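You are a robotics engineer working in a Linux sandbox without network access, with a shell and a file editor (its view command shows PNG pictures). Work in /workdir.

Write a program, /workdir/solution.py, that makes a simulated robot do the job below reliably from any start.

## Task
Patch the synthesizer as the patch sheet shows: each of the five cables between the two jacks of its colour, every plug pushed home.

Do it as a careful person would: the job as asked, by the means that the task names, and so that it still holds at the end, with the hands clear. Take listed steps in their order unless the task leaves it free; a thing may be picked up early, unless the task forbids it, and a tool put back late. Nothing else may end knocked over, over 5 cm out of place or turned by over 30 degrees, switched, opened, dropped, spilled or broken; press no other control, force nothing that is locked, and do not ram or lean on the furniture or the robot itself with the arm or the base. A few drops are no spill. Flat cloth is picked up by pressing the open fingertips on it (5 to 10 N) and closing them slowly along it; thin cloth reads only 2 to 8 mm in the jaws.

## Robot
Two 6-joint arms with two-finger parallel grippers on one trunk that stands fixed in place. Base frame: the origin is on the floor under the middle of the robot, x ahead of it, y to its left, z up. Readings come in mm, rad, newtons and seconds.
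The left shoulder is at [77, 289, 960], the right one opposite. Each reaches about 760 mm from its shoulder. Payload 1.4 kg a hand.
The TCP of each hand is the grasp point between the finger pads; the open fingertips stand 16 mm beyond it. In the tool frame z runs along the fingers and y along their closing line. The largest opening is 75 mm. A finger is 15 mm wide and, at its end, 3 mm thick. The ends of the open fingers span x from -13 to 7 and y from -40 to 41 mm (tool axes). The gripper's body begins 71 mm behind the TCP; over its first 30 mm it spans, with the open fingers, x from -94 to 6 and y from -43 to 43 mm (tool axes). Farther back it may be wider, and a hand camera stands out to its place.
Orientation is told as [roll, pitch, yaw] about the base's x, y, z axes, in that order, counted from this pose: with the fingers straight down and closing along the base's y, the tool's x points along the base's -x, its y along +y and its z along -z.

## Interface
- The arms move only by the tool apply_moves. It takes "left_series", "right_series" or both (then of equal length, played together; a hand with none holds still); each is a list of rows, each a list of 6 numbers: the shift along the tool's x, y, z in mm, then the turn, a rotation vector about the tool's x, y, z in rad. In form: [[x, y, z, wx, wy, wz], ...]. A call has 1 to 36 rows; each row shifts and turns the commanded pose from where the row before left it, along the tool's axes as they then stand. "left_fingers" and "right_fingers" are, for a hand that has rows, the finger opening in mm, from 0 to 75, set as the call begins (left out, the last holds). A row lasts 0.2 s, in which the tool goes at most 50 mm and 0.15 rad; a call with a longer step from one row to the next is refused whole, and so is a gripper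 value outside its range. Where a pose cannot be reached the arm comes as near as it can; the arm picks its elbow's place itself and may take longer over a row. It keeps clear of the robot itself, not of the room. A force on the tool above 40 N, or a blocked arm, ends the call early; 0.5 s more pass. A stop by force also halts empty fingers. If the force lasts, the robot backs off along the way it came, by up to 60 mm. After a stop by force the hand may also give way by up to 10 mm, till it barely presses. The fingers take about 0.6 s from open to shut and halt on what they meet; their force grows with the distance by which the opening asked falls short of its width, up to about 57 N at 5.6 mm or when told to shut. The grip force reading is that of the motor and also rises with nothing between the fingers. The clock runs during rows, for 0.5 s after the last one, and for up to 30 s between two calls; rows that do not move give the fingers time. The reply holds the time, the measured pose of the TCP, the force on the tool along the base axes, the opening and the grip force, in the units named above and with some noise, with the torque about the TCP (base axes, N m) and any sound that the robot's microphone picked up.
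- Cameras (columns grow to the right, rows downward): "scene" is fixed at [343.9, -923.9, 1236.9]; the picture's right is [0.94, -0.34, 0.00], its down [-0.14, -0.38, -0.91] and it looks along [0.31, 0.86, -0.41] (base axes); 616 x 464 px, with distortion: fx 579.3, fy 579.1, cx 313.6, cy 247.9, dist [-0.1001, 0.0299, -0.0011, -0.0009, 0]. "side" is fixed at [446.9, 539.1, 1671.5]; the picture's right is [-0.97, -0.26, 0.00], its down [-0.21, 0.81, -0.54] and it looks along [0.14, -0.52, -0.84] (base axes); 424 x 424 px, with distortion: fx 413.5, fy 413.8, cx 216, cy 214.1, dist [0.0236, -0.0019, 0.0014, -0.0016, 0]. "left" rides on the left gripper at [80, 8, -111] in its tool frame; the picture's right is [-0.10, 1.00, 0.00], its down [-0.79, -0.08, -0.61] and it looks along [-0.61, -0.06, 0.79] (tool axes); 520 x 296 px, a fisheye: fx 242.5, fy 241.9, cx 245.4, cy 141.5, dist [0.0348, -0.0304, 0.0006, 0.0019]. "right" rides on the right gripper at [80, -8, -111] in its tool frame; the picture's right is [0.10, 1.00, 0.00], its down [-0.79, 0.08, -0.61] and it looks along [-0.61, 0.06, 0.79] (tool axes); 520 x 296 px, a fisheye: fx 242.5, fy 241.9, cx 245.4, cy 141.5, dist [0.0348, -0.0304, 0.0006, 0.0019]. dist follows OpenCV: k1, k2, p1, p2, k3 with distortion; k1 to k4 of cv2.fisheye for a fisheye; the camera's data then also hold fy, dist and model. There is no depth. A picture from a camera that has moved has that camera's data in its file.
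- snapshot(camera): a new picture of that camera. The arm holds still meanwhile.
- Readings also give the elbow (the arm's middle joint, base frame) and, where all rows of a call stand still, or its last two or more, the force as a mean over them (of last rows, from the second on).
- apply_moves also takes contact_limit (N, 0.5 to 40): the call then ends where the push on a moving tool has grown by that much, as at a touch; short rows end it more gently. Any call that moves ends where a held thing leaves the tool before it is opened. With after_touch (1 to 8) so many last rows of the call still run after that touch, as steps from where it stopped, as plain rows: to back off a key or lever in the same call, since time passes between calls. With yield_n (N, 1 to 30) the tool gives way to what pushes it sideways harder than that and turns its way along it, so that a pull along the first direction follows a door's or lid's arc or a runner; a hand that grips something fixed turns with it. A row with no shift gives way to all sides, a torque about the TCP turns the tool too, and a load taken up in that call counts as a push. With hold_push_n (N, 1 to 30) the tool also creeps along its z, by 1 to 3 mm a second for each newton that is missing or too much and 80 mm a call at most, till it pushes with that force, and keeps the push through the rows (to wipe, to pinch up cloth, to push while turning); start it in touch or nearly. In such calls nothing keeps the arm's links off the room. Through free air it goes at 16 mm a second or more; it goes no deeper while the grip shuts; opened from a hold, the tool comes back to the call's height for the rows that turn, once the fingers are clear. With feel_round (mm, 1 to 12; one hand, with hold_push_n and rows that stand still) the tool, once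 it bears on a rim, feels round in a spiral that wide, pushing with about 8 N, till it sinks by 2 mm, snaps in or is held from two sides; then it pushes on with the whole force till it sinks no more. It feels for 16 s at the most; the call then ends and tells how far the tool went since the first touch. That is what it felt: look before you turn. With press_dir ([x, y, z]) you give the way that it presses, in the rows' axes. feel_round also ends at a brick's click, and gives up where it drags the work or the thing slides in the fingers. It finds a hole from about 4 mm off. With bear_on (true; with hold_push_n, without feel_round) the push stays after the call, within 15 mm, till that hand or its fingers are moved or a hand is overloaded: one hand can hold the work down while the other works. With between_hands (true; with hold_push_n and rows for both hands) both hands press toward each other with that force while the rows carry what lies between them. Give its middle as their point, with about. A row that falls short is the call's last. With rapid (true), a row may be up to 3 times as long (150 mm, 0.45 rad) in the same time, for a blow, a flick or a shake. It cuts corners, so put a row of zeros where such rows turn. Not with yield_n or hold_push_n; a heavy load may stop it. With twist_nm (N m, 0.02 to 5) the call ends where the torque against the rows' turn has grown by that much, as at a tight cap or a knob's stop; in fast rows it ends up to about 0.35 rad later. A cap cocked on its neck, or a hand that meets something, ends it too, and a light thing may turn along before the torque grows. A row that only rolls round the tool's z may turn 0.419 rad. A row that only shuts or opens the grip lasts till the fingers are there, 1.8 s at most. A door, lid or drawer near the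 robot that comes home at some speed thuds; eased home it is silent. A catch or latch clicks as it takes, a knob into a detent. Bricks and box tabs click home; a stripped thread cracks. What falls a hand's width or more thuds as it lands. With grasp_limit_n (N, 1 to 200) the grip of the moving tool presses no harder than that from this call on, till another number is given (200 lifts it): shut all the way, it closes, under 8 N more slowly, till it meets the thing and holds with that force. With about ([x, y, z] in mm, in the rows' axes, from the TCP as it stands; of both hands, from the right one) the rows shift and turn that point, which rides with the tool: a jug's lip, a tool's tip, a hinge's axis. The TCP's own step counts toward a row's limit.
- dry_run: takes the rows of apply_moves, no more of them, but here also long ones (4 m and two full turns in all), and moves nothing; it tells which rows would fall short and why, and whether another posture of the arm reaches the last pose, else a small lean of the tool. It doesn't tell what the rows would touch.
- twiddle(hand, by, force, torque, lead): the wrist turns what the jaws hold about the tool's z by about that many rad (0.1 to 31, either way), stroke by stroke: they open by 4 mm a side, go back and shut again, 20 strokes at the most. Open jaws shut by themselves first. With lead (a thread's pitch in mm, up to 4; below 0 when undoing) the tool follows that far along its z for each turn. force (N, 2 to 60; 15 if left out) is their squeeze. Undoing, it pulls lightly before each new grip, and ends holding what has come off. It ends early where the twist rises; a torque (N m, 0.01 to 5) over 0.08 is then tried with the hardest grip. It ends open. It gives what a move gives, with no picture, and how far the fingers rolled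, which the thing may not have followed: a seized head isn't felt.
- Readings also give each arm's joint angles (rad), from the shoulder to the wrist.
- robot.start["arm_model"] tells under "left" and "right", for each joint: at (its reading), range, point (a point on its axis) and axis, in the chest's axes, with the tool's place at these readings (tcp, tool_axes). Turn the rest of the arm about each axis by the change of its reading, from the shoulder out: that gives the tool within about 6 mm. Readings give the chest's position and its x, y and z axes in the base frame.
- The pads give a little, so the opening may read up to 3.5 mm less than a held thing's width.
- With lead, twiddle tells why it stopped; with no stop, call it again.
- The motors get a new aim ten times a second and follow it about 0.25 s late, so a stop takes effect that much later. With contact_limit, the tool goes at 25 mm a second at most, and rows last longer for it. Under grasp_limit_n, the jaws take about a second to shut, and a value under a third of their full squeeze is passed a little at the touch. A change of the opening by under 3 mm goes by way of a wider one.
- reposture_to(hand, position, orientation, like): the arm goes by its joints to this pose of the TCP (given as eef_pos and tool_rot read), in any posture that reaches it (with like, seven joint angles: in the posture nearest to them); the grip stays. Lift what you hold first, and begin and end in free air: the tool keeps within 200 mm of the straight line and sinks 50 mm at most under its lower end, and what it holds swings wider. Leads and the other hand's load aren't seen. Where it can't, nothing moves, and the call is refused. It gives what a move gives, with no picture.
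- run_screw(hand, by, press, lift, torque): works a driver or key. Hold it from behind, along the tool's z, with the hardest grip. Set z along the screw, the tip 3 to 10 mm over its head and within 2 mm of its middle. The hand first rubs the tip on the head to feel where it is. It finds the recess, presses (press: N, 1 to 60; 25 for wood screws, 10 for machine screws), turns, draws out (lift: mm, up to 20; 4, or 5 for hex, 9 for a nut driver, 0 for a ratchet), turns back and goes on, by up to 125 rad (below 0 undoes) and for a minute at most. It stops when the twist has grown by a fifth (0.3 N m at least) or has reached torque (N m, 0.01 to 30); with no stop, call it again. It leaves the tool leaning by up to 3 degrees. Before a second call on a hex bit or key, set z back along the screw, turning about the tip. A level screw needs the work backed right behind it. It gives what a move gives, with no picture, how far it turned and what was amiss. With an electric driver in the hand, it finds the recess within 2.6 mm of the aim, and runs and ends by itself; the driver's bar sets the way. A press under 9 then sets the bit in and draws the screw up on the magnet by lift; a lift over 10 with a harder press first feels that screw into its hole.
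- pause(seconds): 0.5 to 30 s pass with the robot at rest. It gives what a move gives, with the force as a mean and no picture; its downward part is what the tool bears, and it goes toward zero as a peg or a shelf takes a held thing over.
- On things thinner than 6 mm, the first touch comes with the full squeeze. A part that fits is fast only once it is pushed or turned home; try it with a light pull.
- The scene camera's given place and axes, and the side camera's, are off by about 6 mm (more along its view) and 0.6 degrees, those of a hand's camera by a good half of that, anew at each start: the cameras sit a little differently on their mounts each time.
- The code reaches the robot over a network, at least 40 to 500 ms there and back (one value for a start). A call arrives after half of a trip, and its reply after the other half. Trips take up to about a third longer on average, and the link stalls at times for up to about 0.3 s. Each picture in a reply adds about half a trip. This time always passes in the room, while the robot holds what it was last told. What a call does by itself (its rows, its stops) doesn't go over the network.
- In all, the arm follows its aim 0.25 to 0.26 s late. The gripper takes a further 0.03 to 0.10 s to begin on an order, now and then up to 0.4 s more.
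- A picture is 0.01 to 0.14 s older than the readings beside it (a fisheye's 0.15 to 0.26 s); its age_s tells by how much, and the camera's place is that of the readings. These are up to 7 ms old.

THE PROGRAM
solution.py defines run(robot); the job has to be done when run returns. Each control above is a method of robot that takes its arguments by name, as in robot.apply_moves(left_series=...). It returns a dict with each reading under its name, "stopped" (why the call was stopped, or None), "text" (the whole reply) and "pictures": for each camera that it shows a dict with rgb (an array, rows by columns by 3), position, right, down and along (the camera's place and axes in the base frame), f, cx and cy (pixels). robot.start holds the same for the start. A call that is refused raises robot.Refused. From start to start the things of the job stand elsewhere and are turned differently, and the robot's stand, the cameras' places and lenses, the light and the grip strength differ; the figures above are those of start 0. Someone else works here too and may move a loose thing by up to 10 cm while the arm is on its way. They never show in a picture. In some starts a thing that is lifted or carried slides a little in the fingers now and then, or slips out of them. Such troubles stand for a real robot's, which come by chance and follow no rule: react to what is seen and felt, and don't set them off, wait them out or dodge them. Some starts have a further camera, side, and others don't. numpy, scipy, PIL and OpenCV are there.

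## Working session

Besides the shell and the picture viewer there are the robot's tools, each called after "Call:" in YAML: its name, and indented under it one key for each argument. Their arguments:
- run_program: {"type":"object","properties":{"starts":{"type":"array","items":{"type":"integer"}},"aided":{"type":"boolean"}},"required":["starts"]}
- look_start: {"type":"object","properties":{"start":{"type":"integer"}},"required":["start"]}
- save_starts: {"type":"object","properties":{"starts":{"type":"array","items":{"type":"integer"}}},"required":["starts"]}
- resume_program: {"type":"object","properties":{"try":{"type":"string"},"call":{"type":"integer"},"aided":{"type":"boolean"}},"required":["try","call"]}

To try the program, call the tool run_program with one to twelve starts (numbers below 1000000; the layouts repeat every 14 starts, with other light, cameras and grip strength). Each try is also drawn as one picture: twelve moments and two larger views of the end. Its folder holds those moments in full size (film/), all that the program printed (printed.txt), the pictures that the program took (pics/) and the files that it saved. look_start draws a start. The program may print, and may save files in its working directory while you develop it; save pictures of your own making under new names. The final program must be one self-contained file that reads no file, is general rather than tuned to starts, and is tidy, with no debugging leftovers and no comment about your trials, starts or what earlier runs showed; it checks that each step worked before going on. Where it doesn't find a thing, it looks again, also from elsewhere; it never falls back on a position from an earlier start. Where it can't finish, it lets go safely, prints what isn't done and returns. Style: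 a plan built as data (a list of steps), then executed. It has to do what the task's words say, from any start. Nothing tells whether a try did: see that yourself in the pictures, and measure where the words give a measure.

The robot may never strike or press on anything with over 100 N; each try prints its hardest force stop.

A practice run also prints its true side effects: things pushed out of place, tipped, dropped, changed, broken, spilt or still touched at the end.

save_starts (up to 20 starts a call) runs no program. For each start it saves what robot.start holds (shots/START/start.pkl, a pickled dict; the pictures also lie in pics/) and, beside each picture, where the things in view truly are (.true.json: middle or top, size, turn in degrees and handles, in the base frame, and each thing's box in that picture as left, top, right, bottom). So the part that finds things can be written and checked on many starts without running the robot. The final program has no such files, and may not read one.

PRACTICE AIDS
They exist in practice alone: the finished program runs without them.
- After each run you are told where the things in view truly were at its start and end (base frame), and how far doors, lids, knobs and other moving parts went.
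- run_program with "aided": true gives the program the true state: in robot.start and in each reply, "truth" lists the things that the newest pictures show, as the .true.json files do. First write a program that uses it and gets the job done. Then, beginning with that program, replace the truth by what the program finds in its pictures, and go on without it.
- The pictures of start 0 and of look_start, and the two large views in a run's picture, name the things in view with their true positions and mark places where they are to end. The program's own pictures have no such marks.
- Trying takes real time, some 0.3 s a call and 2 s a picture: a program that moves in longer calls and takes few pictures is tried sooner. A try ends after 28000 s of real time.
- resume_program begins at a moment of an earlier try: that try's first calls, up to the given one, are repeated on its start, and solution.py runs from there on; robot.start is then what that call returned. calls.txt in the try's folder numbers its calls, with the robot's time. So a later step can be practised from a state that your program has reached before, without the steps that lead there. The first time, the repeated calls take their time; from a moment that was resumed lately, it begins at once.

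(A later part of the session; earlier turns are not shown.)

```bash
cd /workdir; sed -n '/pic 14/,$p' runs/007_start0/log.txt | sed "s/'name': //g; s/'size': \[12.0, 12.0, 48.0\], //g" | cut -c1-170
```

```text
[pic 14 side]
TRUE [{'yellow patch plug', 'centre': [474.0, 212.0, 785.0], 'yaw': -89.0, 'tilt': 90, 'foot_top_z': [778.0, 791.0]}, {'yellow patch plug', 'centre': [473.0, 257.0, 750.0
  left t=53.8 rows=21 at=[516.2 110.7 845.7] err=[-0.4  0.3 -0.6] F=[-1.1  1.1  2. ] w=10.6 {} None 
[pic 15 left]
look left None
[pic 16 side]
TRUE [{'yellow patch plug', 'centre': [527.0, 117.0, 842.0], 'yaw': -90.0, 'tilt': 1, 'foot_top_z': [818.0, 866.0]}, {'yellow patch plug', 'centre': [469.0, 259.0, 752.0]
[pic 17 scene]
  right t=57.9 rows=16 at=[505.  -20.6 867. ] err=[-1.9 -1.1  1.5] F=[-3.2 -2.1 -0.1] w=11.9 {} None 
[pic 18 right]
look right (33, array([-1.1, -1.1,  0.4, -0.3,  0.2,  0. ]))
jack [526.9 110.4 795.5] tool [516.2 110.7 845.7] [[-0.2  0.   1. ]
 [ 0.   1.  -0. ]
 [-1.   0.  -0.2]]
[pic 19 side]
TRUE [{'yellow patch plug', 'centre': [527.0, 117.0, 842.0], 'yaw': -90.0, 'tilt': 1, 'foot_top_z': [818.0, 866.0]}, {'yellow patch plug', 'centre': [469.0, 259.0, 752.0]
  left t=59.7 rows=3 at=[515.8 108.3 829.8] err=[ 0.2 -0.1 -0.4] F=[-0.9  0.2  0.8] w=10.6 {} None 
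[pic 20 side]
TRUE [{'yellow patch plug', 'centre': [527.0, 115.0, 826.0], 'yaw': -90.0, 'tilt': 1, 'foot_top_z': [802.0, 850.0]}, {'yellow patch plug', 'centre': [469.0, 259.0, 752.0]
  left t=60.9 rows=3 at=[514.9 107.2 826. ] err=[ 0.4 -1.2 -0.3] F=[-0.8  0.4  0.7] w=10.6 {} None 
[pic 21 side]
TRUE [{'yellow patch plug', 'centre': [526.0, 114.0, 822.0], 'yaw': -90.0, 'tilt': 1, 'foot_top_z': [798.0, 846.0]}, {'yellow patch plug', 'centre': [469.0, 259.0, 752.0]
  left t=62.2 rows=3 at=[515.2 108.4 825.8] err=[ 0.7 -1.  -0.4] F=[ 1.1 -0.1  0.8] w=10.6 {} None 
[pic 22 side]
TRUE [{'yellow patch plug', 'centre': [526.0, 114.0, 822.0], 'yaw': -90.0, 'tilt': 1, 'foot_top_z': [798.0, 846.0]}, {'yellow patch plug', 'centre': [469.0, 259.0, 752.0]
[pic 23 left]
look left None
[pic 24 right]
look right (28, array([-0.3, -0.7,  0.4, -0.2,  0.1,  0. ]))
  left t=64.3 rows=4 at=[514.9 108.9 823.2] err=[ 0.4 -0.6  1. ] F=[-0.1  0.3  0.4] w=10.6 {} None 
[pic 25 side]
TRUE [{'yellow patch plug', 'centre': [526.0, 114.0, 819.0], 'yaw': -90.0, 'tilt': 1, 'foot_top_z': [795.0, 843.0]}, {'yellow patch plug', 'centre': [469.0, 259.0, 752.0]
  left t=65.8 rows=4 at=[515.4 109.5 822. ] err=[0.9 0.  3.8] F=[-0.5  0.6  2.9] w=10.6 {} None 
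[pic 26 side]
TRUE [{'yellow patch plug', 'centre': [526.0, 114.0, 819.0], 'yaw': -90.0, 'tilt': 1, 'foot_top_z': [794.0, 843.0]}, {'yellow patch plug', 'centre': [469.0, 259.0, 752.0]
  left t=67.2 rows=4 at=[515.7 109.7 819.1] err=[1.2 0.2 5. ] F=[-3.3  1.2  4.1] w=10.6 {} None 
[pic 27 side]
TRUE [{'yellow patch plug', 'centre': [526.0, 115.0, 816.0], 'yaw': -90.0, 'tilt': 1, 'foot_top_z': [792.0, 840.0]}, {'yellow patch plug', 'centre': [472.0, 258.0, 750.0]
  left t=68.7 rows=4 at=[516.1 110.3 815.7] err=[1.6 0.8 5.5] F=[-6.1  2.5  9.9] w=10.6 {} None 
[pic 28 side]
TRUE [{'yellow patch plug', 'centre': [526.0, 115.0, 813.0], 'yaw': -90.0, 'tilt': 1, 'foot_top_z': [789.0, 837.0]}, {'yellow patch plug', 'centre': [472.0, 258.0, 750.0]
  left t=70.1 rows=4 at=[516.  110.6 814.6] err=[1.5 1.  8.5] F=[-13.8   2.7  27.9] w=10.6 {} None 
[pic 29 side]
TRUE [{'yellow patch plug', 'centre': [526.0, 115.0, 813.0], 'yaw': -90.0, 'tilt': 1, 'foot_top_z': [789.0, 837.0]}, {'yellow patch plug', 'centre': [472.0, 258.0, 750.0]
[pic 30 left]
look left None
[pic 31 right]
look right (25, array([-0.4, -0.5,  0.4, -0.1,  0. ,  0. ]))
  left t=73.7 rows=4 at=[515.8 110.1 817.2] err=[ 1.3  0.5 11.2] F=[-1.8  0.5  1.6] w=26.5 {'left_fingers': 26.0} None 
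[pic 32 side]
TRUE [{'yellow patch plug', 'centre': [527.0, 116.0, 813.0], 'yaw': -89.0, 'tilt': 4, 'foot_top_z': [789.0, 838.0]}, {'yellow patch plug', 'centre': [472.0, 259.0, 750.0]
[pic 33 right]
look right (24, array([ 0.1, -0.3,  0.1, -0.1,  0. ,  0. ]))
  left t=75.5 rows=3 at=[474.5 110.6 810.3] err=[-0.6  1.  -2.7] F=[ 0.3 -0.2 -1. ] w=26.5 {} None 
[pic 34 side]
[pic 35 scene]
TRUE [{'yellow patch plug', 'centre': [527.0, 116.0, 813.0], 'yaw': -89.0, 'tilt': 4, 'foot_top_z': [789.0, 838.0]}, {'yellow patch plug', 'centre': [527.0, 116.0, 813.0]
[pic 36 right]
look right (27, array([ 0.3, -0.2, -0.1, -0.1,  0. ,  0. ]))
[pic 37 scene]
cpu 13.717031684999998
```

```bash
cd /workdir; ls; ls runs; cat src/a_geo.py
```

```text
dev
pics
runs
shots
solution.py
src
start0
002_start0
003_start0
004_start0
004_start2
004_start5
005_start0
006_start0
007_start0
"""Patch the synthesizer as its patch sheet shows.

Lengths are mm and angles rad, unless a name or comment says degrees. The panel frame has its origin on the
panel in the middle of the OUT row; x points to the knobs, y to the left, z up.
"""
import itertools

import cv2
import numpy as np
from scipy import ndimage
from scipy.optimize import least_squares
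from scipy.spatial.transform import Rotation

HANDS = ("left", "right")
UP = np.array([0., 0., 1.])
DOWN_POSE = np.diag([-1., 1., -1.])
rad = np.radians


class Trouble(Exception):
    """A step did not work."""


# ---------------------------------------------------------------- geometry

def unit(v):
    v = np.asarray(v, float)
    return v / np.maximum(np.linalg.norm(v, axis=-1, keepdims=True), 1e-12)


def norm(v):
    return np.linalg.norm(v, axis=-1)


def rot(v):
    angle = np.sqrt(v[0] ** 2 + v[1] ** 2 + v[2] ** 2)
    if angle < 1e-12:
        return np.eye(3)
    k = np.array([[0, -v[2], v[1]], [v[2], 0, -v[0]], [-v[1], v[0], 0]]) / angle
    return np.eye(3) + np.sin(angle) * k + (1 - np.cos(angle)) * k @ k


def rotvec(R):
    return Rotation.from_matrix(R).as_rotvec()


def wrap(angle):
    return (angle + np.pi) % (2 * np.pi) - np.pi


def heading(angle):
    return np.array([np.cos(angle), np.sin(angle), 0.])


def azimuth(v):
    return np.arctan2(v[1], v[0])


class Pose:
    """A rigid transform."""

    def __init__(self, p=(0, 0, 0), R=None):
        self.p = np.array(p, float)
        self.R = np.eye(3) if R is None else R

    def __matmul__(self, other):
        if isinstance(other, Pose):
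            return Pose(self.p + self.R @ other.p, self.R @ other.R)
        return np.asarray(other, float) @ self.R.T + self.p

    def inv(self):
        return Pose(-self.p @ self.R, self.R.T)

    def shifted(self, by):
        return Pose(self.p + by, self.R)

    def nudged(self, d):
        """Shifted by d[:3] and turned about its own origin by d[3:], both in the parent's axes."""
        return Pose(self.p + d[:3], rot(d[3:]) @ self.R)

    def minus(self, other):
        return np.r_[self.p - other.p, rotvec(self.R @ other.R.T)]


def tool_axes(yaw, tilt):
    """Fingers closing level, turned to the heading yaw and tilted from straight down toward it."""
    return rot([0, 0, yaw]) @ rot([0, -tilt, 0]) @ DOWN_POSE


# ---------------------------------------------------------------- arm kinematics

SHOULDER = {"left": np.array([60., 300., 960.]), "right": np.array([60., -300., 960.])}
JOINT_RANGE = np.array([[-2.58, 2.58], [-1.535, 2.059], [0.035, 3.054],
                        [-1.535, 1.535], [-1.535, 1.535], [-2.059, 2.059]])
UPPER_ARM, FOREARM, WRIST_LINK, WRIST_TO_TCP = 264., np.array([-60., 0., 245.]), 74., np.array([44., 0., 166.3])


def forward(hand, q):
    """The tool's pose, and the places of shoulder, elbow, wrist pitch joint and wrist centre."""
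    A = rot([0, 0, q[0]])
    points = [SHOULDER[hand] + A @ [20, 0, 0]]
    for angle, link in zip(q[1:4], ([0, 0, UPPER_ARM], FOREARM, [0, 0, WRIST_LINK])):
        A = A @ rot([0, angle, 0])
        points.append(points[-1] + A @ link)
    A = A @ rot([-q[4], 0, 0]) @ rot([0, 0, q[5]])
    return Pose(points[-1] + A @ WRIST_TO_TCP, A), np.array(points)


def inverse(hand, pose):
    """Joint angles for a pose (None if too far) and the reach that is left over."""
    wrist = pose.p - pose.R @ WRIST_TO_TCP - SHOULDER[hand]
    swing = azimuth(wrist)
    out, side, z = heading(swing), heading(swing + np.pi / 2), pose.R[:, 2]
    link = unit(z - side * (z @ side))
    joint = wrist - WRIST_LINK * link
    r, h = joint @ out - 20, joint[2]
    span, a, b = np.hypot(r, h), UPPER_ARM, norm(FOREARM)
    if not 60 < span < a + b:
        return None, a + b - span
    lift = np.arctan2(r, h) - np.arccos((a * a + span * span - b * b) / (2 * a * span))
    elbow = np.pi - np.arccos((a * a + b * b - span * span) / (2 * a * b)) + np.arctan2(-FOREARM[0], FOREARM[2])
    x0 = np.cross(side, link)
    roll = np.arctan2(pose.R[:, 0] @ np.cross(z, x0), pose.R[:, 0] @ x0)
    pitch = wrap(np.arctan2(link @ out, link[2]) - lift - elbow)
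    return np.array([swing, lift, elbow, pitch, np.arcsin(np.clip(z @ side, -1, 1)), roll]), a + b - span


def within_range(q, margin):
    return q is not None and bool(np.all((q > JOINT_RANGE[:, 0] + margin) & (q < JOINT_RANGE[:, 1] - margin)))


# Sections of a finger: z, x from, x to, thickness (tool axes).
FINGER = ((16, -8, 7, 3), (-15, -15, 7, 9), (-45, -35, 7, 22), (-62, -94, 7, 26))


def finger_corners(side, opening):
    return np.array([[[x, side * (opening / 2 + y), z] for x in (x0, x1) for y in (0, thick)]
                     for z, x0, x1, thick in FINGER], float)
```

```bash
cd /workdir; cat src/b_cam.py
```

```text
# ---------------------------------------------------------------- cameras

# Hue and its tolerance (degrees), and the least saturation, of each cable.
COLOURS = {"red": (0, 10, .45), "yellow": (47, 9, .53), "green": (131, 26, .28),
           "blue": (221, 16, .36), "purple": (281, 24, .28)}


class View:
    """A picture with its lens and its pose in the base frame (axes: right, down, along)."""

    def __init__(self, name, data):
        self.name, self.rgb = name, np.ascontiguousarray(data["rgb"])
        u, _, vt = np.linalg.svd(np.array([data["right"], data["down"], data["along"]], float).T)
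        self.given = self.pose = Pose(data["position"], u @ vt)
        self.f = np.array([data["f"], data.get("fy", data["f"])], float)
        self.c = np.array([data["cx"], data["cy"]], float)
        self.k = np.r_[np.array(data.get("dist", []), float), np.zeros(5)]
        self.fisheye = data.get("model") == "fisheye"
        self.size = np.array(self.rgb.shape[1::-1])
        self.colours, self.registered = {}, False
        self.clear = np.ones(self.rgb.shape[:2], np.uint8)
        if self.fisheye:
            pixels = np.stack(np.meshgrid(*map(np.arange, self.size)), -1)
            self.clear[norm((pixels - self.c) / self.f) > 1.07] = 0

    def colour(self, name):
        """How clearly each pixel has this cable's colour, from 0 to 1."""
        if name not in self.colours:
            hue, tolerance, least = COLOURS[name]
            smooth = cv2.GaussianBlur(self.rgb.astype(np.float32) / 255, (0, 0), 0.6)
            h, s, v = cv2.split(cv2.cvtColor(smooth, cv2.COLOR_RGB2HSV))
            off = abs((h - hue + 180) % 360 - 180) / tolerance
            self.colours[name] = (np.clip(2.5 - 2 * off, 0, 1) * np.clip(.5 + (s - least) / .16, 0, 1)
                                  * np.clip(s * v / .04 - .7, 0, 1))
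        return self.colours[name]

    def cable_pixels(self):
        return (sum(self.colour(name) for name in COLOURS) > .4).astype(np.uint8)

    def lens(self, q):
        k = self.k
        if self.fisheye:
            r = np.hypot(q[..., 0], q[..., 1])
            t = np.arctan2(r, q[..., 2])
            s = np.minimum(t * t, 2.)
            scale = t * (1 + s * (k[0] + s * (k[1] + s * (k[2] + s * k[3])))) / np.maximum(r, 1e-9)
            return q[..., :2] * scale[..., None] * self.f + self.c
        depth = np.maximum(q[..., 2], 1e-3)
        x, y = q[..., 0] / depth, q[..., 1] / depth
        s = np.minimum(x * x + y * y, 1.2)
        m = 1 + s * (k[0] + s * (k[1] + s * k[4]))
        return np.stack([x * m + 2 * k[2] * x * y + k[3] * (s + 2 * x * x),
                         y * m + k[2] * (s + 2 * y * y) + 2 * k[3] * x * y], -1) * self.f + self.c

    def project(self, points, pose=None):
        return self.lens((pose or self.pose).inv() @ points)

    def rays(self, pixels):
        pixels = np.asarray(pixels, float)
        n = (pixels - self.c) / self.f
        for _ in range(10):
            if self.fisheye:
                t = norm(n)[..., None]
                q = np.concatenate([n * np.sinc(t / np.pi), np.cos(t)], -1)
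            else:
                q = np.concatenate([n, np.ones_like(n[..., :1])], -1)
            n = n + (pixels - self.lens(q)) / self.f
        return unit(q) @ self.pose.R.T

    def on_level(self, pixels, z):
        rays = self.rays(pixels)
        return self.pose.p + rays * ((z - self.pose.p[2]) / np.minimum(rays[..., 2], -1e-3))[..., None]

    def sample(self, image, pixels):
        """The image's values at these pixels, zero outside it."""
        shape = pixels.shape[:-1]
        uv = np.clip(pixels, -99, 9999).astype(np.float32).reshape(-1, shape[-1], 2)
        return cv2.remap(image, uv[..., 0], uv[..., 1], cv2.INTER_LINEAR).reshape(shape + image.shape[2:])

    def hide(self, points, margin):
        """Mark what lies behind the hull of these points as not to be used."""
        local = self.pose.inv() @ np.reshape(points, (-1, 3))
        local = local[local[:, 2] > 0.15 * norm(local)]
        if len(local) > 2:
            hull = cv2.convexHull(np.round(np.clip(self.lens(local), -3000, 3000)).astype(np.int32))
            cv2.fillConvexPoly(self.clear, hull, 0)
            cv2.polylines(self.clear, [hull], True, 0, 2 * margin + 1)

    def hide_hand(self, tool, opening, margin):
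        for side in (-1, 1):
            corners = finger_corners(side, opening)
            for i in range(len(corners) - 1):
                self.hide(tool @ corners[i:i + 2], margin)
        self.hide(tool @ list(itertools.product((-94, 7), (-64, 0, 64), (-60, -100))), margin)


def pose_jacobian(view, pose, points):
    """Pixels of the points and their derivatives by Pose.nudged."""
    pixels = view.project(points, pose)
    steps = np.diag([.01, .01, .01, 1e-5, 1e-5, 1e-5])
    return pixels, np.stack([(view.project(points, pose.nudged(s)) - pixels) / s.sum() for s in steps], -1)


# ---------------------------------------------------------------- the synthesizer's panel

PITCH, COLUMNS, ROW_X = 48., 6, {"OUT": 0., "IN": -46.}
PANEL_HEIGHT = 50.
STRIP = (-25., 16., 156.)
FACE_X, FACE_Y, FACE_RES = (-72., 42.), (-162., 162.), 0.5


def jack_place(jack):
    row, column = jack
    return np.array([ROW_X[row], PITCH * ((COLUMNS - 1) / 2 - column), 0.])


def plane_grid(x_range, y_range, res, z=0.):
    x, y = np.meshgrid(np.arange(*x_range, res) + res / 2, np.arange(*y_range, res) + res / 2, indexing="ij")
    return np.stack([x, y, np.full_like(x, z)], -1)


def masked_correlation(image, seen, patch, least=0.5):
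    """Normalised correlation of a patch with an image of which only some pixels count."""
    def slide(a, b):
        return cv2.matchTemplate(a.astype(np.float32), b.astype(np.float32), cv2.TM_CCORR)
    ones, patch = np.ones_like(patch), patch - patch.mean()
    image = (image - (image * seen).sum() / max(seen.sum(), 1)) * seen
    n = np.maximum(slide(seen, ones), 1)
    si, sp = slide(image, ones), slide(seen, patch)
    spread_i = np.maximum(slide(image * image, ones) - si * si / n, 0) + 1e-4 * n
    spread_p = np.maximum(slide(seen, patch * patch) - sp * sp / n, 0) + 2e-3 * n
    score = (slide(image, patch) - si * sp / n) / np.sqrt(spread_i * spread_p)
    return np.where(n > least * patch.size, score, -1), n / patch.size


def peak(score):
    """The highest score with its place to a fraction of a cell; None if it lies on the border."""
    i, j = np.unravel_index(score.argmax(), score.shape)
    if not (0 < i < score.shape[0] - 1 and 0 < j < score.shape[1] - 1) or score[i - 1:i + 2, j - 1:j + 2].min() < -.9:
        return None
    s = score[i - 1:i + 2, j - 1:j + 2].astype(float)
    slope = np.array([s[2, 1] - s[0, 1], s[1, 2] - s[1, 0]]) / 2
    cross = (s[2, 2] + s[0, 0] - s[0, 2] - s[2, 0]) / 4
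    curve = np.array([[s[2, 1] + s[0, 1] - 2 * s[1, 1], cross], [cross, s[1, 2] + s[1, 0] - 2 * s[1, 1]]])
    return s[1, 1], np.array([i, j]) + np.clip(-np.linalg.solve(curve - 1e-6 * np.eye(2), slope), -1, 1)


class Face:
    """The panel's printed face: drawn from its measures at first, then learnt from pictures."""

    def __init__(self):
        grid = plane_grid(FACE_X, FACE_Y, FACE_RES)
        x, y = grid[..., 0], grid[..., 1]
        self.look = np.where((x > STRIP[0]) & (x < STRIP[1]) & (abs(y) < STRIP[2]), .9, .2).astype(np.float32)
        self.patches = []
        for row, column in itertools.product(ROW_X, range(COLUMNS)):
            jack = jack_place((row, column))
            r = norm(grid - jack)
            self.look[r < 5.2] = .58
            self.look[r < 2.1] = .05
            self.look[(abs(x - jack[0] + 14.5) < 3.5) & (abs(y - jack[1]) < 15)] = .55
            self.patches.append((jack + [6, 0, 0], 14, 14) if row == "OUT" else (jack, 9, 14))
        self.total, self.weight = 1e-3 * self.look, np.full_like(self.look, 1e-3)
        self.learnt = False

    @staticmethod
    def rectified(view, pose, margin, res):
        """The picture's brightness on the panel's plane, and where that is free of hands and cables."""
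        grid = plane_grid((FACE_X[0] - margin, FACE_X[1] + margin), (FACE_Y[0] - margin, FACE_Y[1] + margin), res)
        pixels = view.project(grid, pose)
        free = view.clear * (cv2.dilate(view.cable_pixels(), np.ones((3, 3))) == 0)
        grey = view.rgb.astype(np.float32).mean(-1) / 255
        return view.sample(grey, pixels), (view.sample(free.astype(np.float32), pixels) > .99).astype(np.float32)

    def search(self, view, pose, margin, turns, scales, res=2.):
        """The best match of the whole face when the camera is shifted, turned and scaled about the panel."""
        patch = cv2.resize(self.look, None, fx=FACE_RES / res, fy=FACE_RES / res, interpolation=cv2.INTER_AREA)
        best = (-1, pose)
        for turn, scale in itertools.product(turns, scales):
            tried = Pose(R=rot([0, 0, turn])) @ Pose(pose.p * scale, pose.R)
            score, share = masked_correlation(*self.rectified(view, tried, margin, res), patch, 0.4)
            score = score * share ** 0.25
            i, j = np.unravel_index(score.argmax(), score.shape)
            if score[i, j] > best[0]:
                best = (score[i, j], tried.shifted([margin - i * res, margin - j * res, 0]))
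        return best

    def matches(self, view, pose, margin, res):
        """Points of the face and the pixels at which their surroundings are found."""
        grey, seen = self.rectified(view, pose, margin, res)
        look = cv2.resize(self.look, None, fx=FACE_RES / res, fy=FACE_RES / res, interpolation=cv2.INTER_AREA)
        look = cv2.GaussianBlur(look, (0, 0), 0.7 / res)
        m, points, found = round(2 * margin / res), [], []
        for centre, half_x, half_y in self.patches:
            i0, i1 = (round((centre[0] + s * half_x - FACE_X[0]) / res) for s in (-1, 1))
            j0, j1 = (round((centre[1] + s * half_y - FACE_Y[0]) / res) for s in (-1, 1))
            window = np.s_[i0:i1 + m, j0:j1 + m]
            best = peak(masked_correlation(grey[window], seen[window], look[i0:i1, j0:j1], 0.6)[0])
            if best and best[0] > 0.6:
                points.append(centre)
                found.append(centre + np.r_[best[1] * res - margin, 0])
        return np.reshape(points, (-1, 3)), view.project(np.reshape(found, (-1, 3)), pose)

    def register(self, view, guess, spread, margins=(12, 6, 3, 3)):
        """The camera's pose in the panel frame, its information matrix and the points that agree; or None."""
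        prior = np.diag(np.repeat(spread, 3) ** -2.)
        pose, rng = guess, np.random.default_rng(0)
        for margin in margins:
            points, found = self.matches(view, pose, margin, 1. if margin > 4 else FACE_RES)
            if len(points) < 4:
                return None
            pixels, J = pose_jacobian(view, pose, points)

            def step(weights):
                info = np.einsum("n,nki,nkj->ij", weights, J, J)
                pull = np.einsum("n,nki,nk->i", weights, J, found - pixels) - prior @ pose.minus(guess)
                return np.linalg.solve(info + prior, pull), info

            def agreement(d, tolerance):
                return 1 / (1 + (norm(found - pixels - J @ d) / tolerance) ** 2) ** 2

            tolerance = max(0.9, margin / 4)
            trials = [step(10. * (rng.permutation(len(points)) < 3))[0] for _ in range(60)]
            d = max(trials, key=lambda t: agreement(t, tolerance).sum())
            for _ in range(5):
                d, info = step(10 * agreement(d, tolerance))
                pose = pose.nudged(d)
                pixels, J = pose_jacobian(view, pose, points)
                d = np.zeros(6)
        good = points[norm(found - pixels) < 0.9]
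        return (pose, info, good) if len(good) >= max(5, 0.5 * len(points)) else None

    def learn(self, view, pose):
        """Take over the labels from a registered picture, the more the finer it shows them."""
        grey, seen = self.rectified(view, pose, 0, FACE_RES)
        grid = plane_grid(FACE_X, FACE_Y, FACE_RES)
        x = grid[..., 0]
        levels = []
        for rows in (((x > 8) & (x < 13)) | (abs(x + 7.5) < 1), (abs(x + 33) < 4) | (abs(x - 22) < 2)):
            counted = seen * rows * (abs(grid[..., 1]) < 150)
            share = ndimage.gaussian_filter1d(counted.sum(0), 20) + 1e-6
            levels.append(ndimage.gaussian_filter1d((grey * counted).sum(0), 20) / share)
            seen = seen * (share > 2)
        light, dark = levels
        grey = .2 + .7 * (grey - dark) / np.maximum(light - dark, .05)
        weight = seen * (light - dark > .1) * (pose.p[2] / norm(grid - pose.p) ** 2 * 250) ** 4
        self.total, self.weight = self.total + weight * np.clip(grey, 0, 1.1), self.weight + weight
        self.look = (self.total / self.weight).astype(np.float32)
        if not self.learnt:
            self.learnt = True
            for column in range(COLUMNS):
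                y = jack_place(("OUT", column))[1]
                self.patches += [(np.array([x, y + side * 11, 0]), half, 12)
                                 for x, half in ((-19, 11), (-61, 8)) for side in (-1, 1)]
                self.patches.append((np.array([24, y, 0]), 13, 20))
            self.patches += [(np.array([0, 146, 0]), 9, 14), (np.array([-46, 144, 0]), 8, 12),
                             (np.array([12, -150, 0]), 10, 10), (np.array([-22, -150, 0]), 10, 10)]
```

```bash
cd /workdir; cat src/c_arm.py; cat src/d_world.py
```

```text
# ---------------------------------------------------------------- arms

# What is unknown about an arm: six joint offsets, the camera's seat (six numbers), the sag of three joints.
ARM_SPREAD = np.r_[[rad(2.8)] * 6, [2.5] * 3, [rad(.35)] * 3, [rad(.7)] * 3]
PLAY = np.diag([.8] * 3 + [rad(.25)] * 3) ** 2
STILL = [0.] * 6


def tool_reading(reply, hand):
    turn = Rotation.from_euler("xyz", reply[hand + "_tool_rot"]).as_matrix()
    return Pose(reply[hand + "_eef_pos"], turn @ DOWN_POSE)


def sagged(q, errors):
    """The true joint angles behind the read ones."""
    lean = np.sin(np.cumsum(q[1:4]))
    load = np.array([lean @ [1, .7, .3], lean @ [0, .7, .3], lean[2]])
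    return q + errors[:6] + np.r_[0, errors[12:15] * load, 0, 0]


def between(a, b, step=35., turn=0.11):
    """Poses from a (left out) straight to b."""
    d = b.minus(a)
    n = max(1, int(np.ceil(max(norm(d[:3]) / step, norm(d[3:]) / turn))))
    return [a.nudged(d * (i + 1) / n) for i in range(n)]


class Arm:
    """One arm, moved in true poses: its joint errors are learnt from where its camera sees the panel."""

    def __init__(self, robot, hand):
        self.robot, self.hand = robot, hand
        self.errors, self.sightings = np.zeros(len(ARM_SPREAD)), []
        self.read(robot.start)
        self.command = self.reading
        self.mount = self.reading.inv() @ View(hand, robot.start["pictures"][hand]).given

    def read(self, reply):
        hand = self.hand
        j, mirror = reply[hand + "_joint angles"], -1 if hand == "left" else 1
        self.q = np.array([mirror * j[0], j[1], j[3], j[4], mirror * (np.pi / 2 - j[5]), mirror * j[6]])
        self.reading = tool_reading(reply, hand)
        self.force = np.array(reply[hand + "_ft_force"], float)
        self.opening = reply[hand + "_gripper_width"]

    def true_pose(self, q, reading, errors):
        return forward(self.hand, sagged(q, errors))[0] @ forward(self.hand, q)[0].inv() @ reading

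    @property
    def pose(self):
        return self.true_pose(self.q, self.reading, self.errors)

    @property
    def aim(self):
        """The true pose that the present command stands for."""
        return self.true_pose(self.q, self.command, self.errors)

    @property
    def camera(self):
        """The camera's pose in the tool frame."""
        return self.mount.nudged(self.errors[6:12])

    def joints(self, pose, spare=3., margin=0.03):
        """The joint readings that put the tool at this true pose; None where it is out of reach."""
        true, left_over = inverse(self.hand, pose)
        if true is None or left_over < spare:
            return None
        q = 2 * true - sagged(true, self.errors)
        q += true - sagged(q, self.errors)
        return q if within_range(q, margin) and q[2] > 0.24 + 3 * margin else None

    def misfit(self, errors, panel):
        """How far the registered pictures disagree with these errors, in units of their uncertainty."""
        camera = self.mount.nudged(errors[6:12])
        return np.concatenate([errors / ARM_SPREAD] + [
            weight @ (panel.inv() @ self.true_pose(q, reading, errors) @ camera).minus(seen)
            for q, reading, seen, weight in self.sightings])

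    def add_sighting(self, seen, info):
        weight = np.linalg.cholesky(np.linalg.inv(np.linalg.inv(info + 1e-4 * np.eye(6)) + PLAY)).T
        self.sightings = self.sightings[:6] + self.sightings[6:][-14:] + [(self.q, self.reading, seen, weight)]

    def play(self, poses, fingers=None, rest=1, **options):
        """Go through these true poses, a row each. Tells whether the move was stopped."""
        rows, at = [], self.command
        for pose in poses:
            q = self.joints(pose, 0, 0)
            if q is None:
                raise Trouble(f"the {self.hand} arm cannot reach its way")
            for target in between(at, forward(self.hand, q)[0], 48, 0.145):
                rows.append([float(v) for v in np.r_[(target.p - at.p) @ at.R, rotvec(at.R.T @ target.R)]])
                at = target
        rows += [STILL] * rest
        if fingers is not None:
            options[self.hand + "_fingers"] = float(fingers)
        for first in range(0, len(rows), 36):
            reply = self.robot.apply_moves(**{self.hand + "_series": rows[first:first + 36]}, **options)
            self.read(reply)
            if reply["stopped"]:
                break
        self.reply = reply
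        self.command = self.reading if reply["stopped"] else at
        log(f"  {self.hand} t={reply['t']} rows={len(rows)} at={self.pose.p} err={self.reading.p - at.p} F={self.force} w={self.opening} {options} {reply['stopped']} {reply.get('sound', '')}")  # DEV
        return bool(reply["stopped"])

    def line(self, target, step=35., **options):
        return self.play(between(self.aim, target, step), **options)

    def grip(self, opening, rows=4, **options):
        self.play([], fingers=opening, rest=rows, **options)


# ---------------------------------------------------------------- the room

PIN, BODY, RELIEF = 14., 26., 8.
PLUG_RADIUS, PIN_RADIUS = 6., 1.75
CASE = np.array([[-75., -172., -PANEL_HEIGHT], [79., 172., 3.]])
KNOBS = np.array([[42., -132., 0.], [68., 132., 17.]])


def hand_shape(arm, opening):
    """Points that span the hand (tool frame), their radii, and which of them are fingertips."""
    fingers = np.concatenate([finger_corners(side, opening) for side in (-1, 1)], 1)
    fingers = np.concatenate([fingers, (fingers[1:] + fingers[:-1]) / 2]).reshape(-1, 3)
    body = list(itertools.product((-94, -44, 6), (-43, 0, 43), (-71, -101)))
    stick = np.linspace(arm.mount.p, [0, 0, -140], 5)
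    wrist = [[-44, 0, z] for z in (-130, -165, -200)]
    points = np.concatenate([fingers, body, stick, wrist])
    radii = np.r_[np.zeros(len(fingers) + len(body)), 15, [7] * 4, [38] * 3]
    return points, radii, points[:, 2] > -20


def box_distance(points, box):
    off = np.maximum(box[0] - points, points - box[1])
    return norm(np.maximum(off, 0)) + np.minimum(off.max(-1), 0)


def arm_shape(arm, q, opening):
    """Balls that cover the whole arm in the base frame."""
    tool, joints = forward(arm.hand, sagged(q, arm.errors))
    points, radii, _ = hand_shape(arm, opening)
    links = np.concatenate([np.linspace(a, b, 6) for a, b in zip(joints[:-1], joints[1:])])
    return np.concatenate([tool @ points, links]), np.r_[radii + 8, [45] * len(links)]


class Bench:
    """What is known about the workplace, and the means to look and to travel in it."""

    def __init__(self, robot):
        self.robot = robot
        self.arms = {hand: Arm(robot, hand) for hand in HANDS}
        self.fixed = [name for name in robot.start["pictures"] if name not in HANDS]
        self.fixed_poses = {}
        self.face = Face()
        self.panel = None
        self.seated = {}

    def other(self, arm):
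        return self.arms[HANDS[arm.hand == "left"]]

    @property
    def mat(self):
        return self.panel.p[2] - PANEL_HEIGHT

    # -- looking

    def picture(self, name):
        view = View(name, self.robot.snapshot(camera=name)["pictures"][name])
        if name in HANDS:
            arm = self.arms[name]
            view.pose = arm.pose @ arm.camera
            view.hide_hand(arm.pose, arm.opening, 7)
        else:
            view.pose = self.fixed_poses.get(name, view.given)
        for arm in self.arms.values():
            if arm.hand != name:
                view.hide_hand(arm.pose, arm.opening, 5)
        dump(view, self)  # DEV
        return view

    def search_panel(self, view):
        """Look for the panel all over the picture: its pose in the base frame, or None."""
        middle = Pose([480, 0, SHOULDER["left"][2] - 170])
        turns = rad(np.arange(-90, 91, 5))
        _, pose = self.face.search(view, middle.inv() @ view.pose, 320, turns, (.84, .92, 1, 1.09, 1.2), 4.)
        _, pose = self.face.search(view, pose, 30, rad(np.arange(-4, 5, 2)), (.96, 1, 1.04))
        found = self.face.register(view, pose, (25, .02 if view.name in self.fixed else .1))
        log("search", view.name, found and len(found[2]))  # DEV
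        if found is None or len(found[2]) < 8:
            return None
        panel = view.pose @ found[0].inv()
        return Pose(panel.p, rot([0, 0, azimuth(panel.R[:, 0])]))

    def find_panel(self):
        for name in self.fixed + list(HANDS):
            self.panel = self.search_panel(self.picture(name))
            if self.panel:
                return
        raise Trouble("the synthesizer is not in sight")

    def look(self, arm):
        """A hand's picture, posed by the panel if that is in view (view.registered tells)."""
        view = self.picture(arm.hand)
        guess = self.panel.inv() @ view.pose
        if len(arm.sightings) < 3:
            _, guess = self.face.search(view, guess, 60, rad(np.arange(-12, 13, 3)), (.9, 1, 1.1))
            found = self.face.register(view, guess, (15, .1), (16, 10, 6, 3, 3))
        else:
            found = self.face.register(view, guess, (3, .02))
        view.registered = found is not None
        log("look", arm.hand, found and (len(found[2]), (self.panel @ found[0]).minus(view.pose) * [1, 1, 1, 57.3, 57.3, 57.3]))  # DEV
        if found:
            seen, info, points = found
            view.pose = self.panel @ seen
            if len(points) >= (30 if self.face.learnt else 10) and not self.seated:
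                self.face.learn(view, seen)
            if len(points) >= 10:
                arm.add_sighting(seen, info)
                arm.errors = ARM_SPREAD * least_squares(
                    lambda z: arm.misfit(z * ARM_SPREAD, self.panel), arm.errors / ARM_SPREAD,
                    loss="soft_l1", f_scale=2, max_nfev=4).x
        return view

    def settle_frames(self):
        """Fit the panel's place together with both arms' errors, then pose the fixed cameras by the panel."""
        arms, first, n = list(self.arms.values()), self.panel, len(ARM_SPREAD)

        def panel_of(z):
            return first.nudged(np.r_[15 * z[:3], 0, 0, .03 * z[3]])

        def misfit(z):
            return np.concatenate([z[:4]] + [arm.misfit(z[4 + i * n:4 + (i + 1) * n] * ARM_SPREAD, panel_of(z))
                                             for i, arm in enumerate(arms)])

        start = np.concatenate([np.zeros(4)] + [arm.errors / ARM_SPREAD for arm in arms])
        z = least_squares(misfit, start, loss="soft_l1", f_scale=2, max_nfev=8).x
        self.panel = panel_of(z)
        for i, arm in enumerate(arms):
            arm.errors = z[4 + i * n:4 + (i + 1) * n] * ARM_SPREAD
            log("errors", arm.hand, np.degrees(arm.errors[:6]), arm.errors[6:9], np.degrees(arm.errors[9:]))  # DEV
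        log("panel", self.panel.p, np.degrees(azimuth(self.panel.R[:, 0])), "rms", np.std(misfit(z)))  # DEV

    # -- room to move

    def clearance(self, arm, pose, opening):
        """How far the fingertips, and the rest of the hand, stay from the table, the synthesizer and its plugs."""
        points, radii, tips = hand_shape(arm, opening)
        local = self.panel.inv() @ pose @ points
        gap = np.minimum(box_distance(local, CASE), box_distance(local, KNOBS))
        for jack in self.seated:
            place = jack_place(jack)
            gap = np.minimum(gap, box_distance(local, np.array([place - [7, 7, 0], place + [7, 7, BODY + RELIEF]])))
        floor = local[:, 2] + PANEL_HEIGHT
        return gap[tips].min(), (np.minimum(gap, floor) - radii)[~tips].min()

    def apart(self, arm, q, opening, other_q=None):
        """The gap to the other arm and to the trunk."""
        other = self.other(arm)
        mine, r = arm_shape(arm, q, opening)
        theirs, s = arm_shape(other, other.q if other_q is None else other_q, other.opening)
        hand = slice(0, -18)
        trunk = min((box_distance(mine[hand], box) - r[hand]).min() for box in TRUNK)
        return min((norm(mine[:, None] - theirs) - r[:, None] - s).min(), trunk)

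    def free(self, arm, pose, opening, room):
        q = arm.joints(pose)
        return q is not None and min(self.clearance(arm, pose, opening)) > room and self.apart(arm, q, opening) > 15

    def route(self, arm, target, opening, room=25., load=None):
        """Poses that lead to the target clear of everything: straight, else by the joints, else over the top."""
        start = arm.aim

        def raised(pose, height):
            for back in (0, 30, 60, 100):
                tried = pose.shifted(height * UP - back * heading(azimuth(pose.p - SHOULDER[arm.hand])))
                if arm.joints(tried) is not None:
                    return tried
            return pose

        def straight(a, b):
            return between(a, b)

        def by_joints(a, b):
            qa, qb = (inverse(arm.hand, pose)[0] for pose in (a, b))
            if qa is None or qb is None:
                return [b]
            n = int(max(abs(qb - qa).max() / .08, len(between(a, b))))
            return [forward(arm.hand, q)[0] for q in np.linspace(qa, qb, n + 2)[1:]]

        def gap(pose):
            least = min(*self.clearance(arm, pose, opening), pose.p[2] - self.mat)
            if load is not None:
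                tip = self.panel.inv() @ pose @ load
                least = min(least, tip[2] + PANEL_HEIGHT, box_distance(tip, CASE + [[0, 0, 0], [0, 0, 35]]))
            return least

        def allowed(path):
            ends = [(start.p, gap(start)), (target.p, gap(target))]
            for pose in path:
                need = min([room] + [g - 2 + .35 * norm(pose.p - p) for p, g in ends])
                q = arm.joints(pose, 0.5, 0.01)
                if q is None or gap(pose) < need or self.apart(arm, q, opening) < 5:
                    return False
            return True

        for rise, fall in ((0, 0), (50, 0), (0, 50), (50, 50), (100, 50), (50, 100), (100, 100), (160, 160)):
            a, b = raised(start, rise) if rise else start, raised(target, fall) if fall else target
            for middle in (straight, by_joints):
                path = (straight(start, a) if rise else []) + middle(a, b) + (straight(b, target) if fall else [])
                if allowed(path):
                    return path
        return None

    def travel(self, arm, target, fingers=None, load=None, rest=2):
        opening = arm.opening if fingers is None else fingers
        path = self.route(arm, target, opening, load=load)
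        if path is None:
            raise Trouble(f"the {arm.hand} arm finds no free way")
        if arm.play(path, fingers, rest):
            raise Trouble(f"the {arm.hand} arm was stopped on its way")
        if norm(arm.reading.p - arm.command.p) > 15:
            arm.command = arm.reading
            raise Trouble(f"the {arm.hand} arm fell short")

    def park(self, arm):
        side = 1 if arm.hand == "left" else -1
        self.travel(arm, Pose([300, side * 440, self.panel.p[2] + 190], tool_axes(side * .3, 0)))

    # -- calibration

    def jacks_in_view(self, arm, pose, lens):
        """How well the hand's camera would show each jack from this pose (0 if not at all)."""
        jacks = self.panel @ [jack_place(j) for j in itertools.product(ROW_X, range(COLUMNS))]
        camera = pose @ arm.camera
        quality = (camera.p[2] - jacks[:, 2]) / norm(jacks - camera.p) ** 2
        return in_open_view(lens, lens.project(jacks, camera), 22) * np.maximum(quality, 0)

    def calibrate(self, arm):
        """Show the panel to the hand's camera from postures that differ as much as they can."""
        lens, options = View(arm.hand, self.robot.start["pictures"][arm.hand]), []
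        for x, y, z, yaw, tilt, roll in itertools.product(
                (-130, -80, -30, 20), range(-180, 181, 60), (85, 120), range(-80, 81, 40), (-5, 15, 35, 55), (0,)):
            pose = self.panel @ Pose([x, y, z], tool_axes(rad(yaw), rad(tilt)))
            q = arm.joints(pose, 15, 0.15)
            if q is not None:
                shown = self.jacks_in_view(arm, pose, lens)
                if np.count_nonzero(shown) >= 9 and shown.sum() > .018 and self.free(arm, pose, 12, 45):
                    options.append((pose, q, np.count_nonzero(shown), shown.sum()))
        visited = []
        for _ in range(7):
            if len(arm.sightings) >= 4 or not options:
                break
            if len(arm.sightings) == 0:
                options.sort(key=lambda o: o[2] + 60 * o[3])
            else:
                options.sort(key=lambda o: min(norm(o[1] - q) for q in visited) * (o[2] * o[3]) ** .5)
            pose, q, *_ = options.pop()
            visited.append(q)
            self.travel(arm, pose, fingers=12)
            self.look(arm)
        if len(arm.sightings) < 3:
            raise Trouble(f"the {arm.hand} camera cannot make out the panel")


TRUNK = (np.array([[-100., -380., 840.], [110., 380., 930.]]), np.array([[-80., -80., 0.], [80., 80., 900.]]))


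def in_open_view(lens, pixels, margin):
    """Whether these pixels of a hand's camera lie inside its picture and clear of its own narrow fingers."""
    u, v = pixels[..., 0] - lens.c[0], pixels[..., 1] - lens.c[1]
    inside = (v > margin - lens.c[1]) & (np.hypot(u, v) < lens.f[0] - margin) & (v < lens.c[1] - margin)
    return inside & (v < -32 - margin + np.maximum(abs(u) - 30, 0) * 1.2)
```

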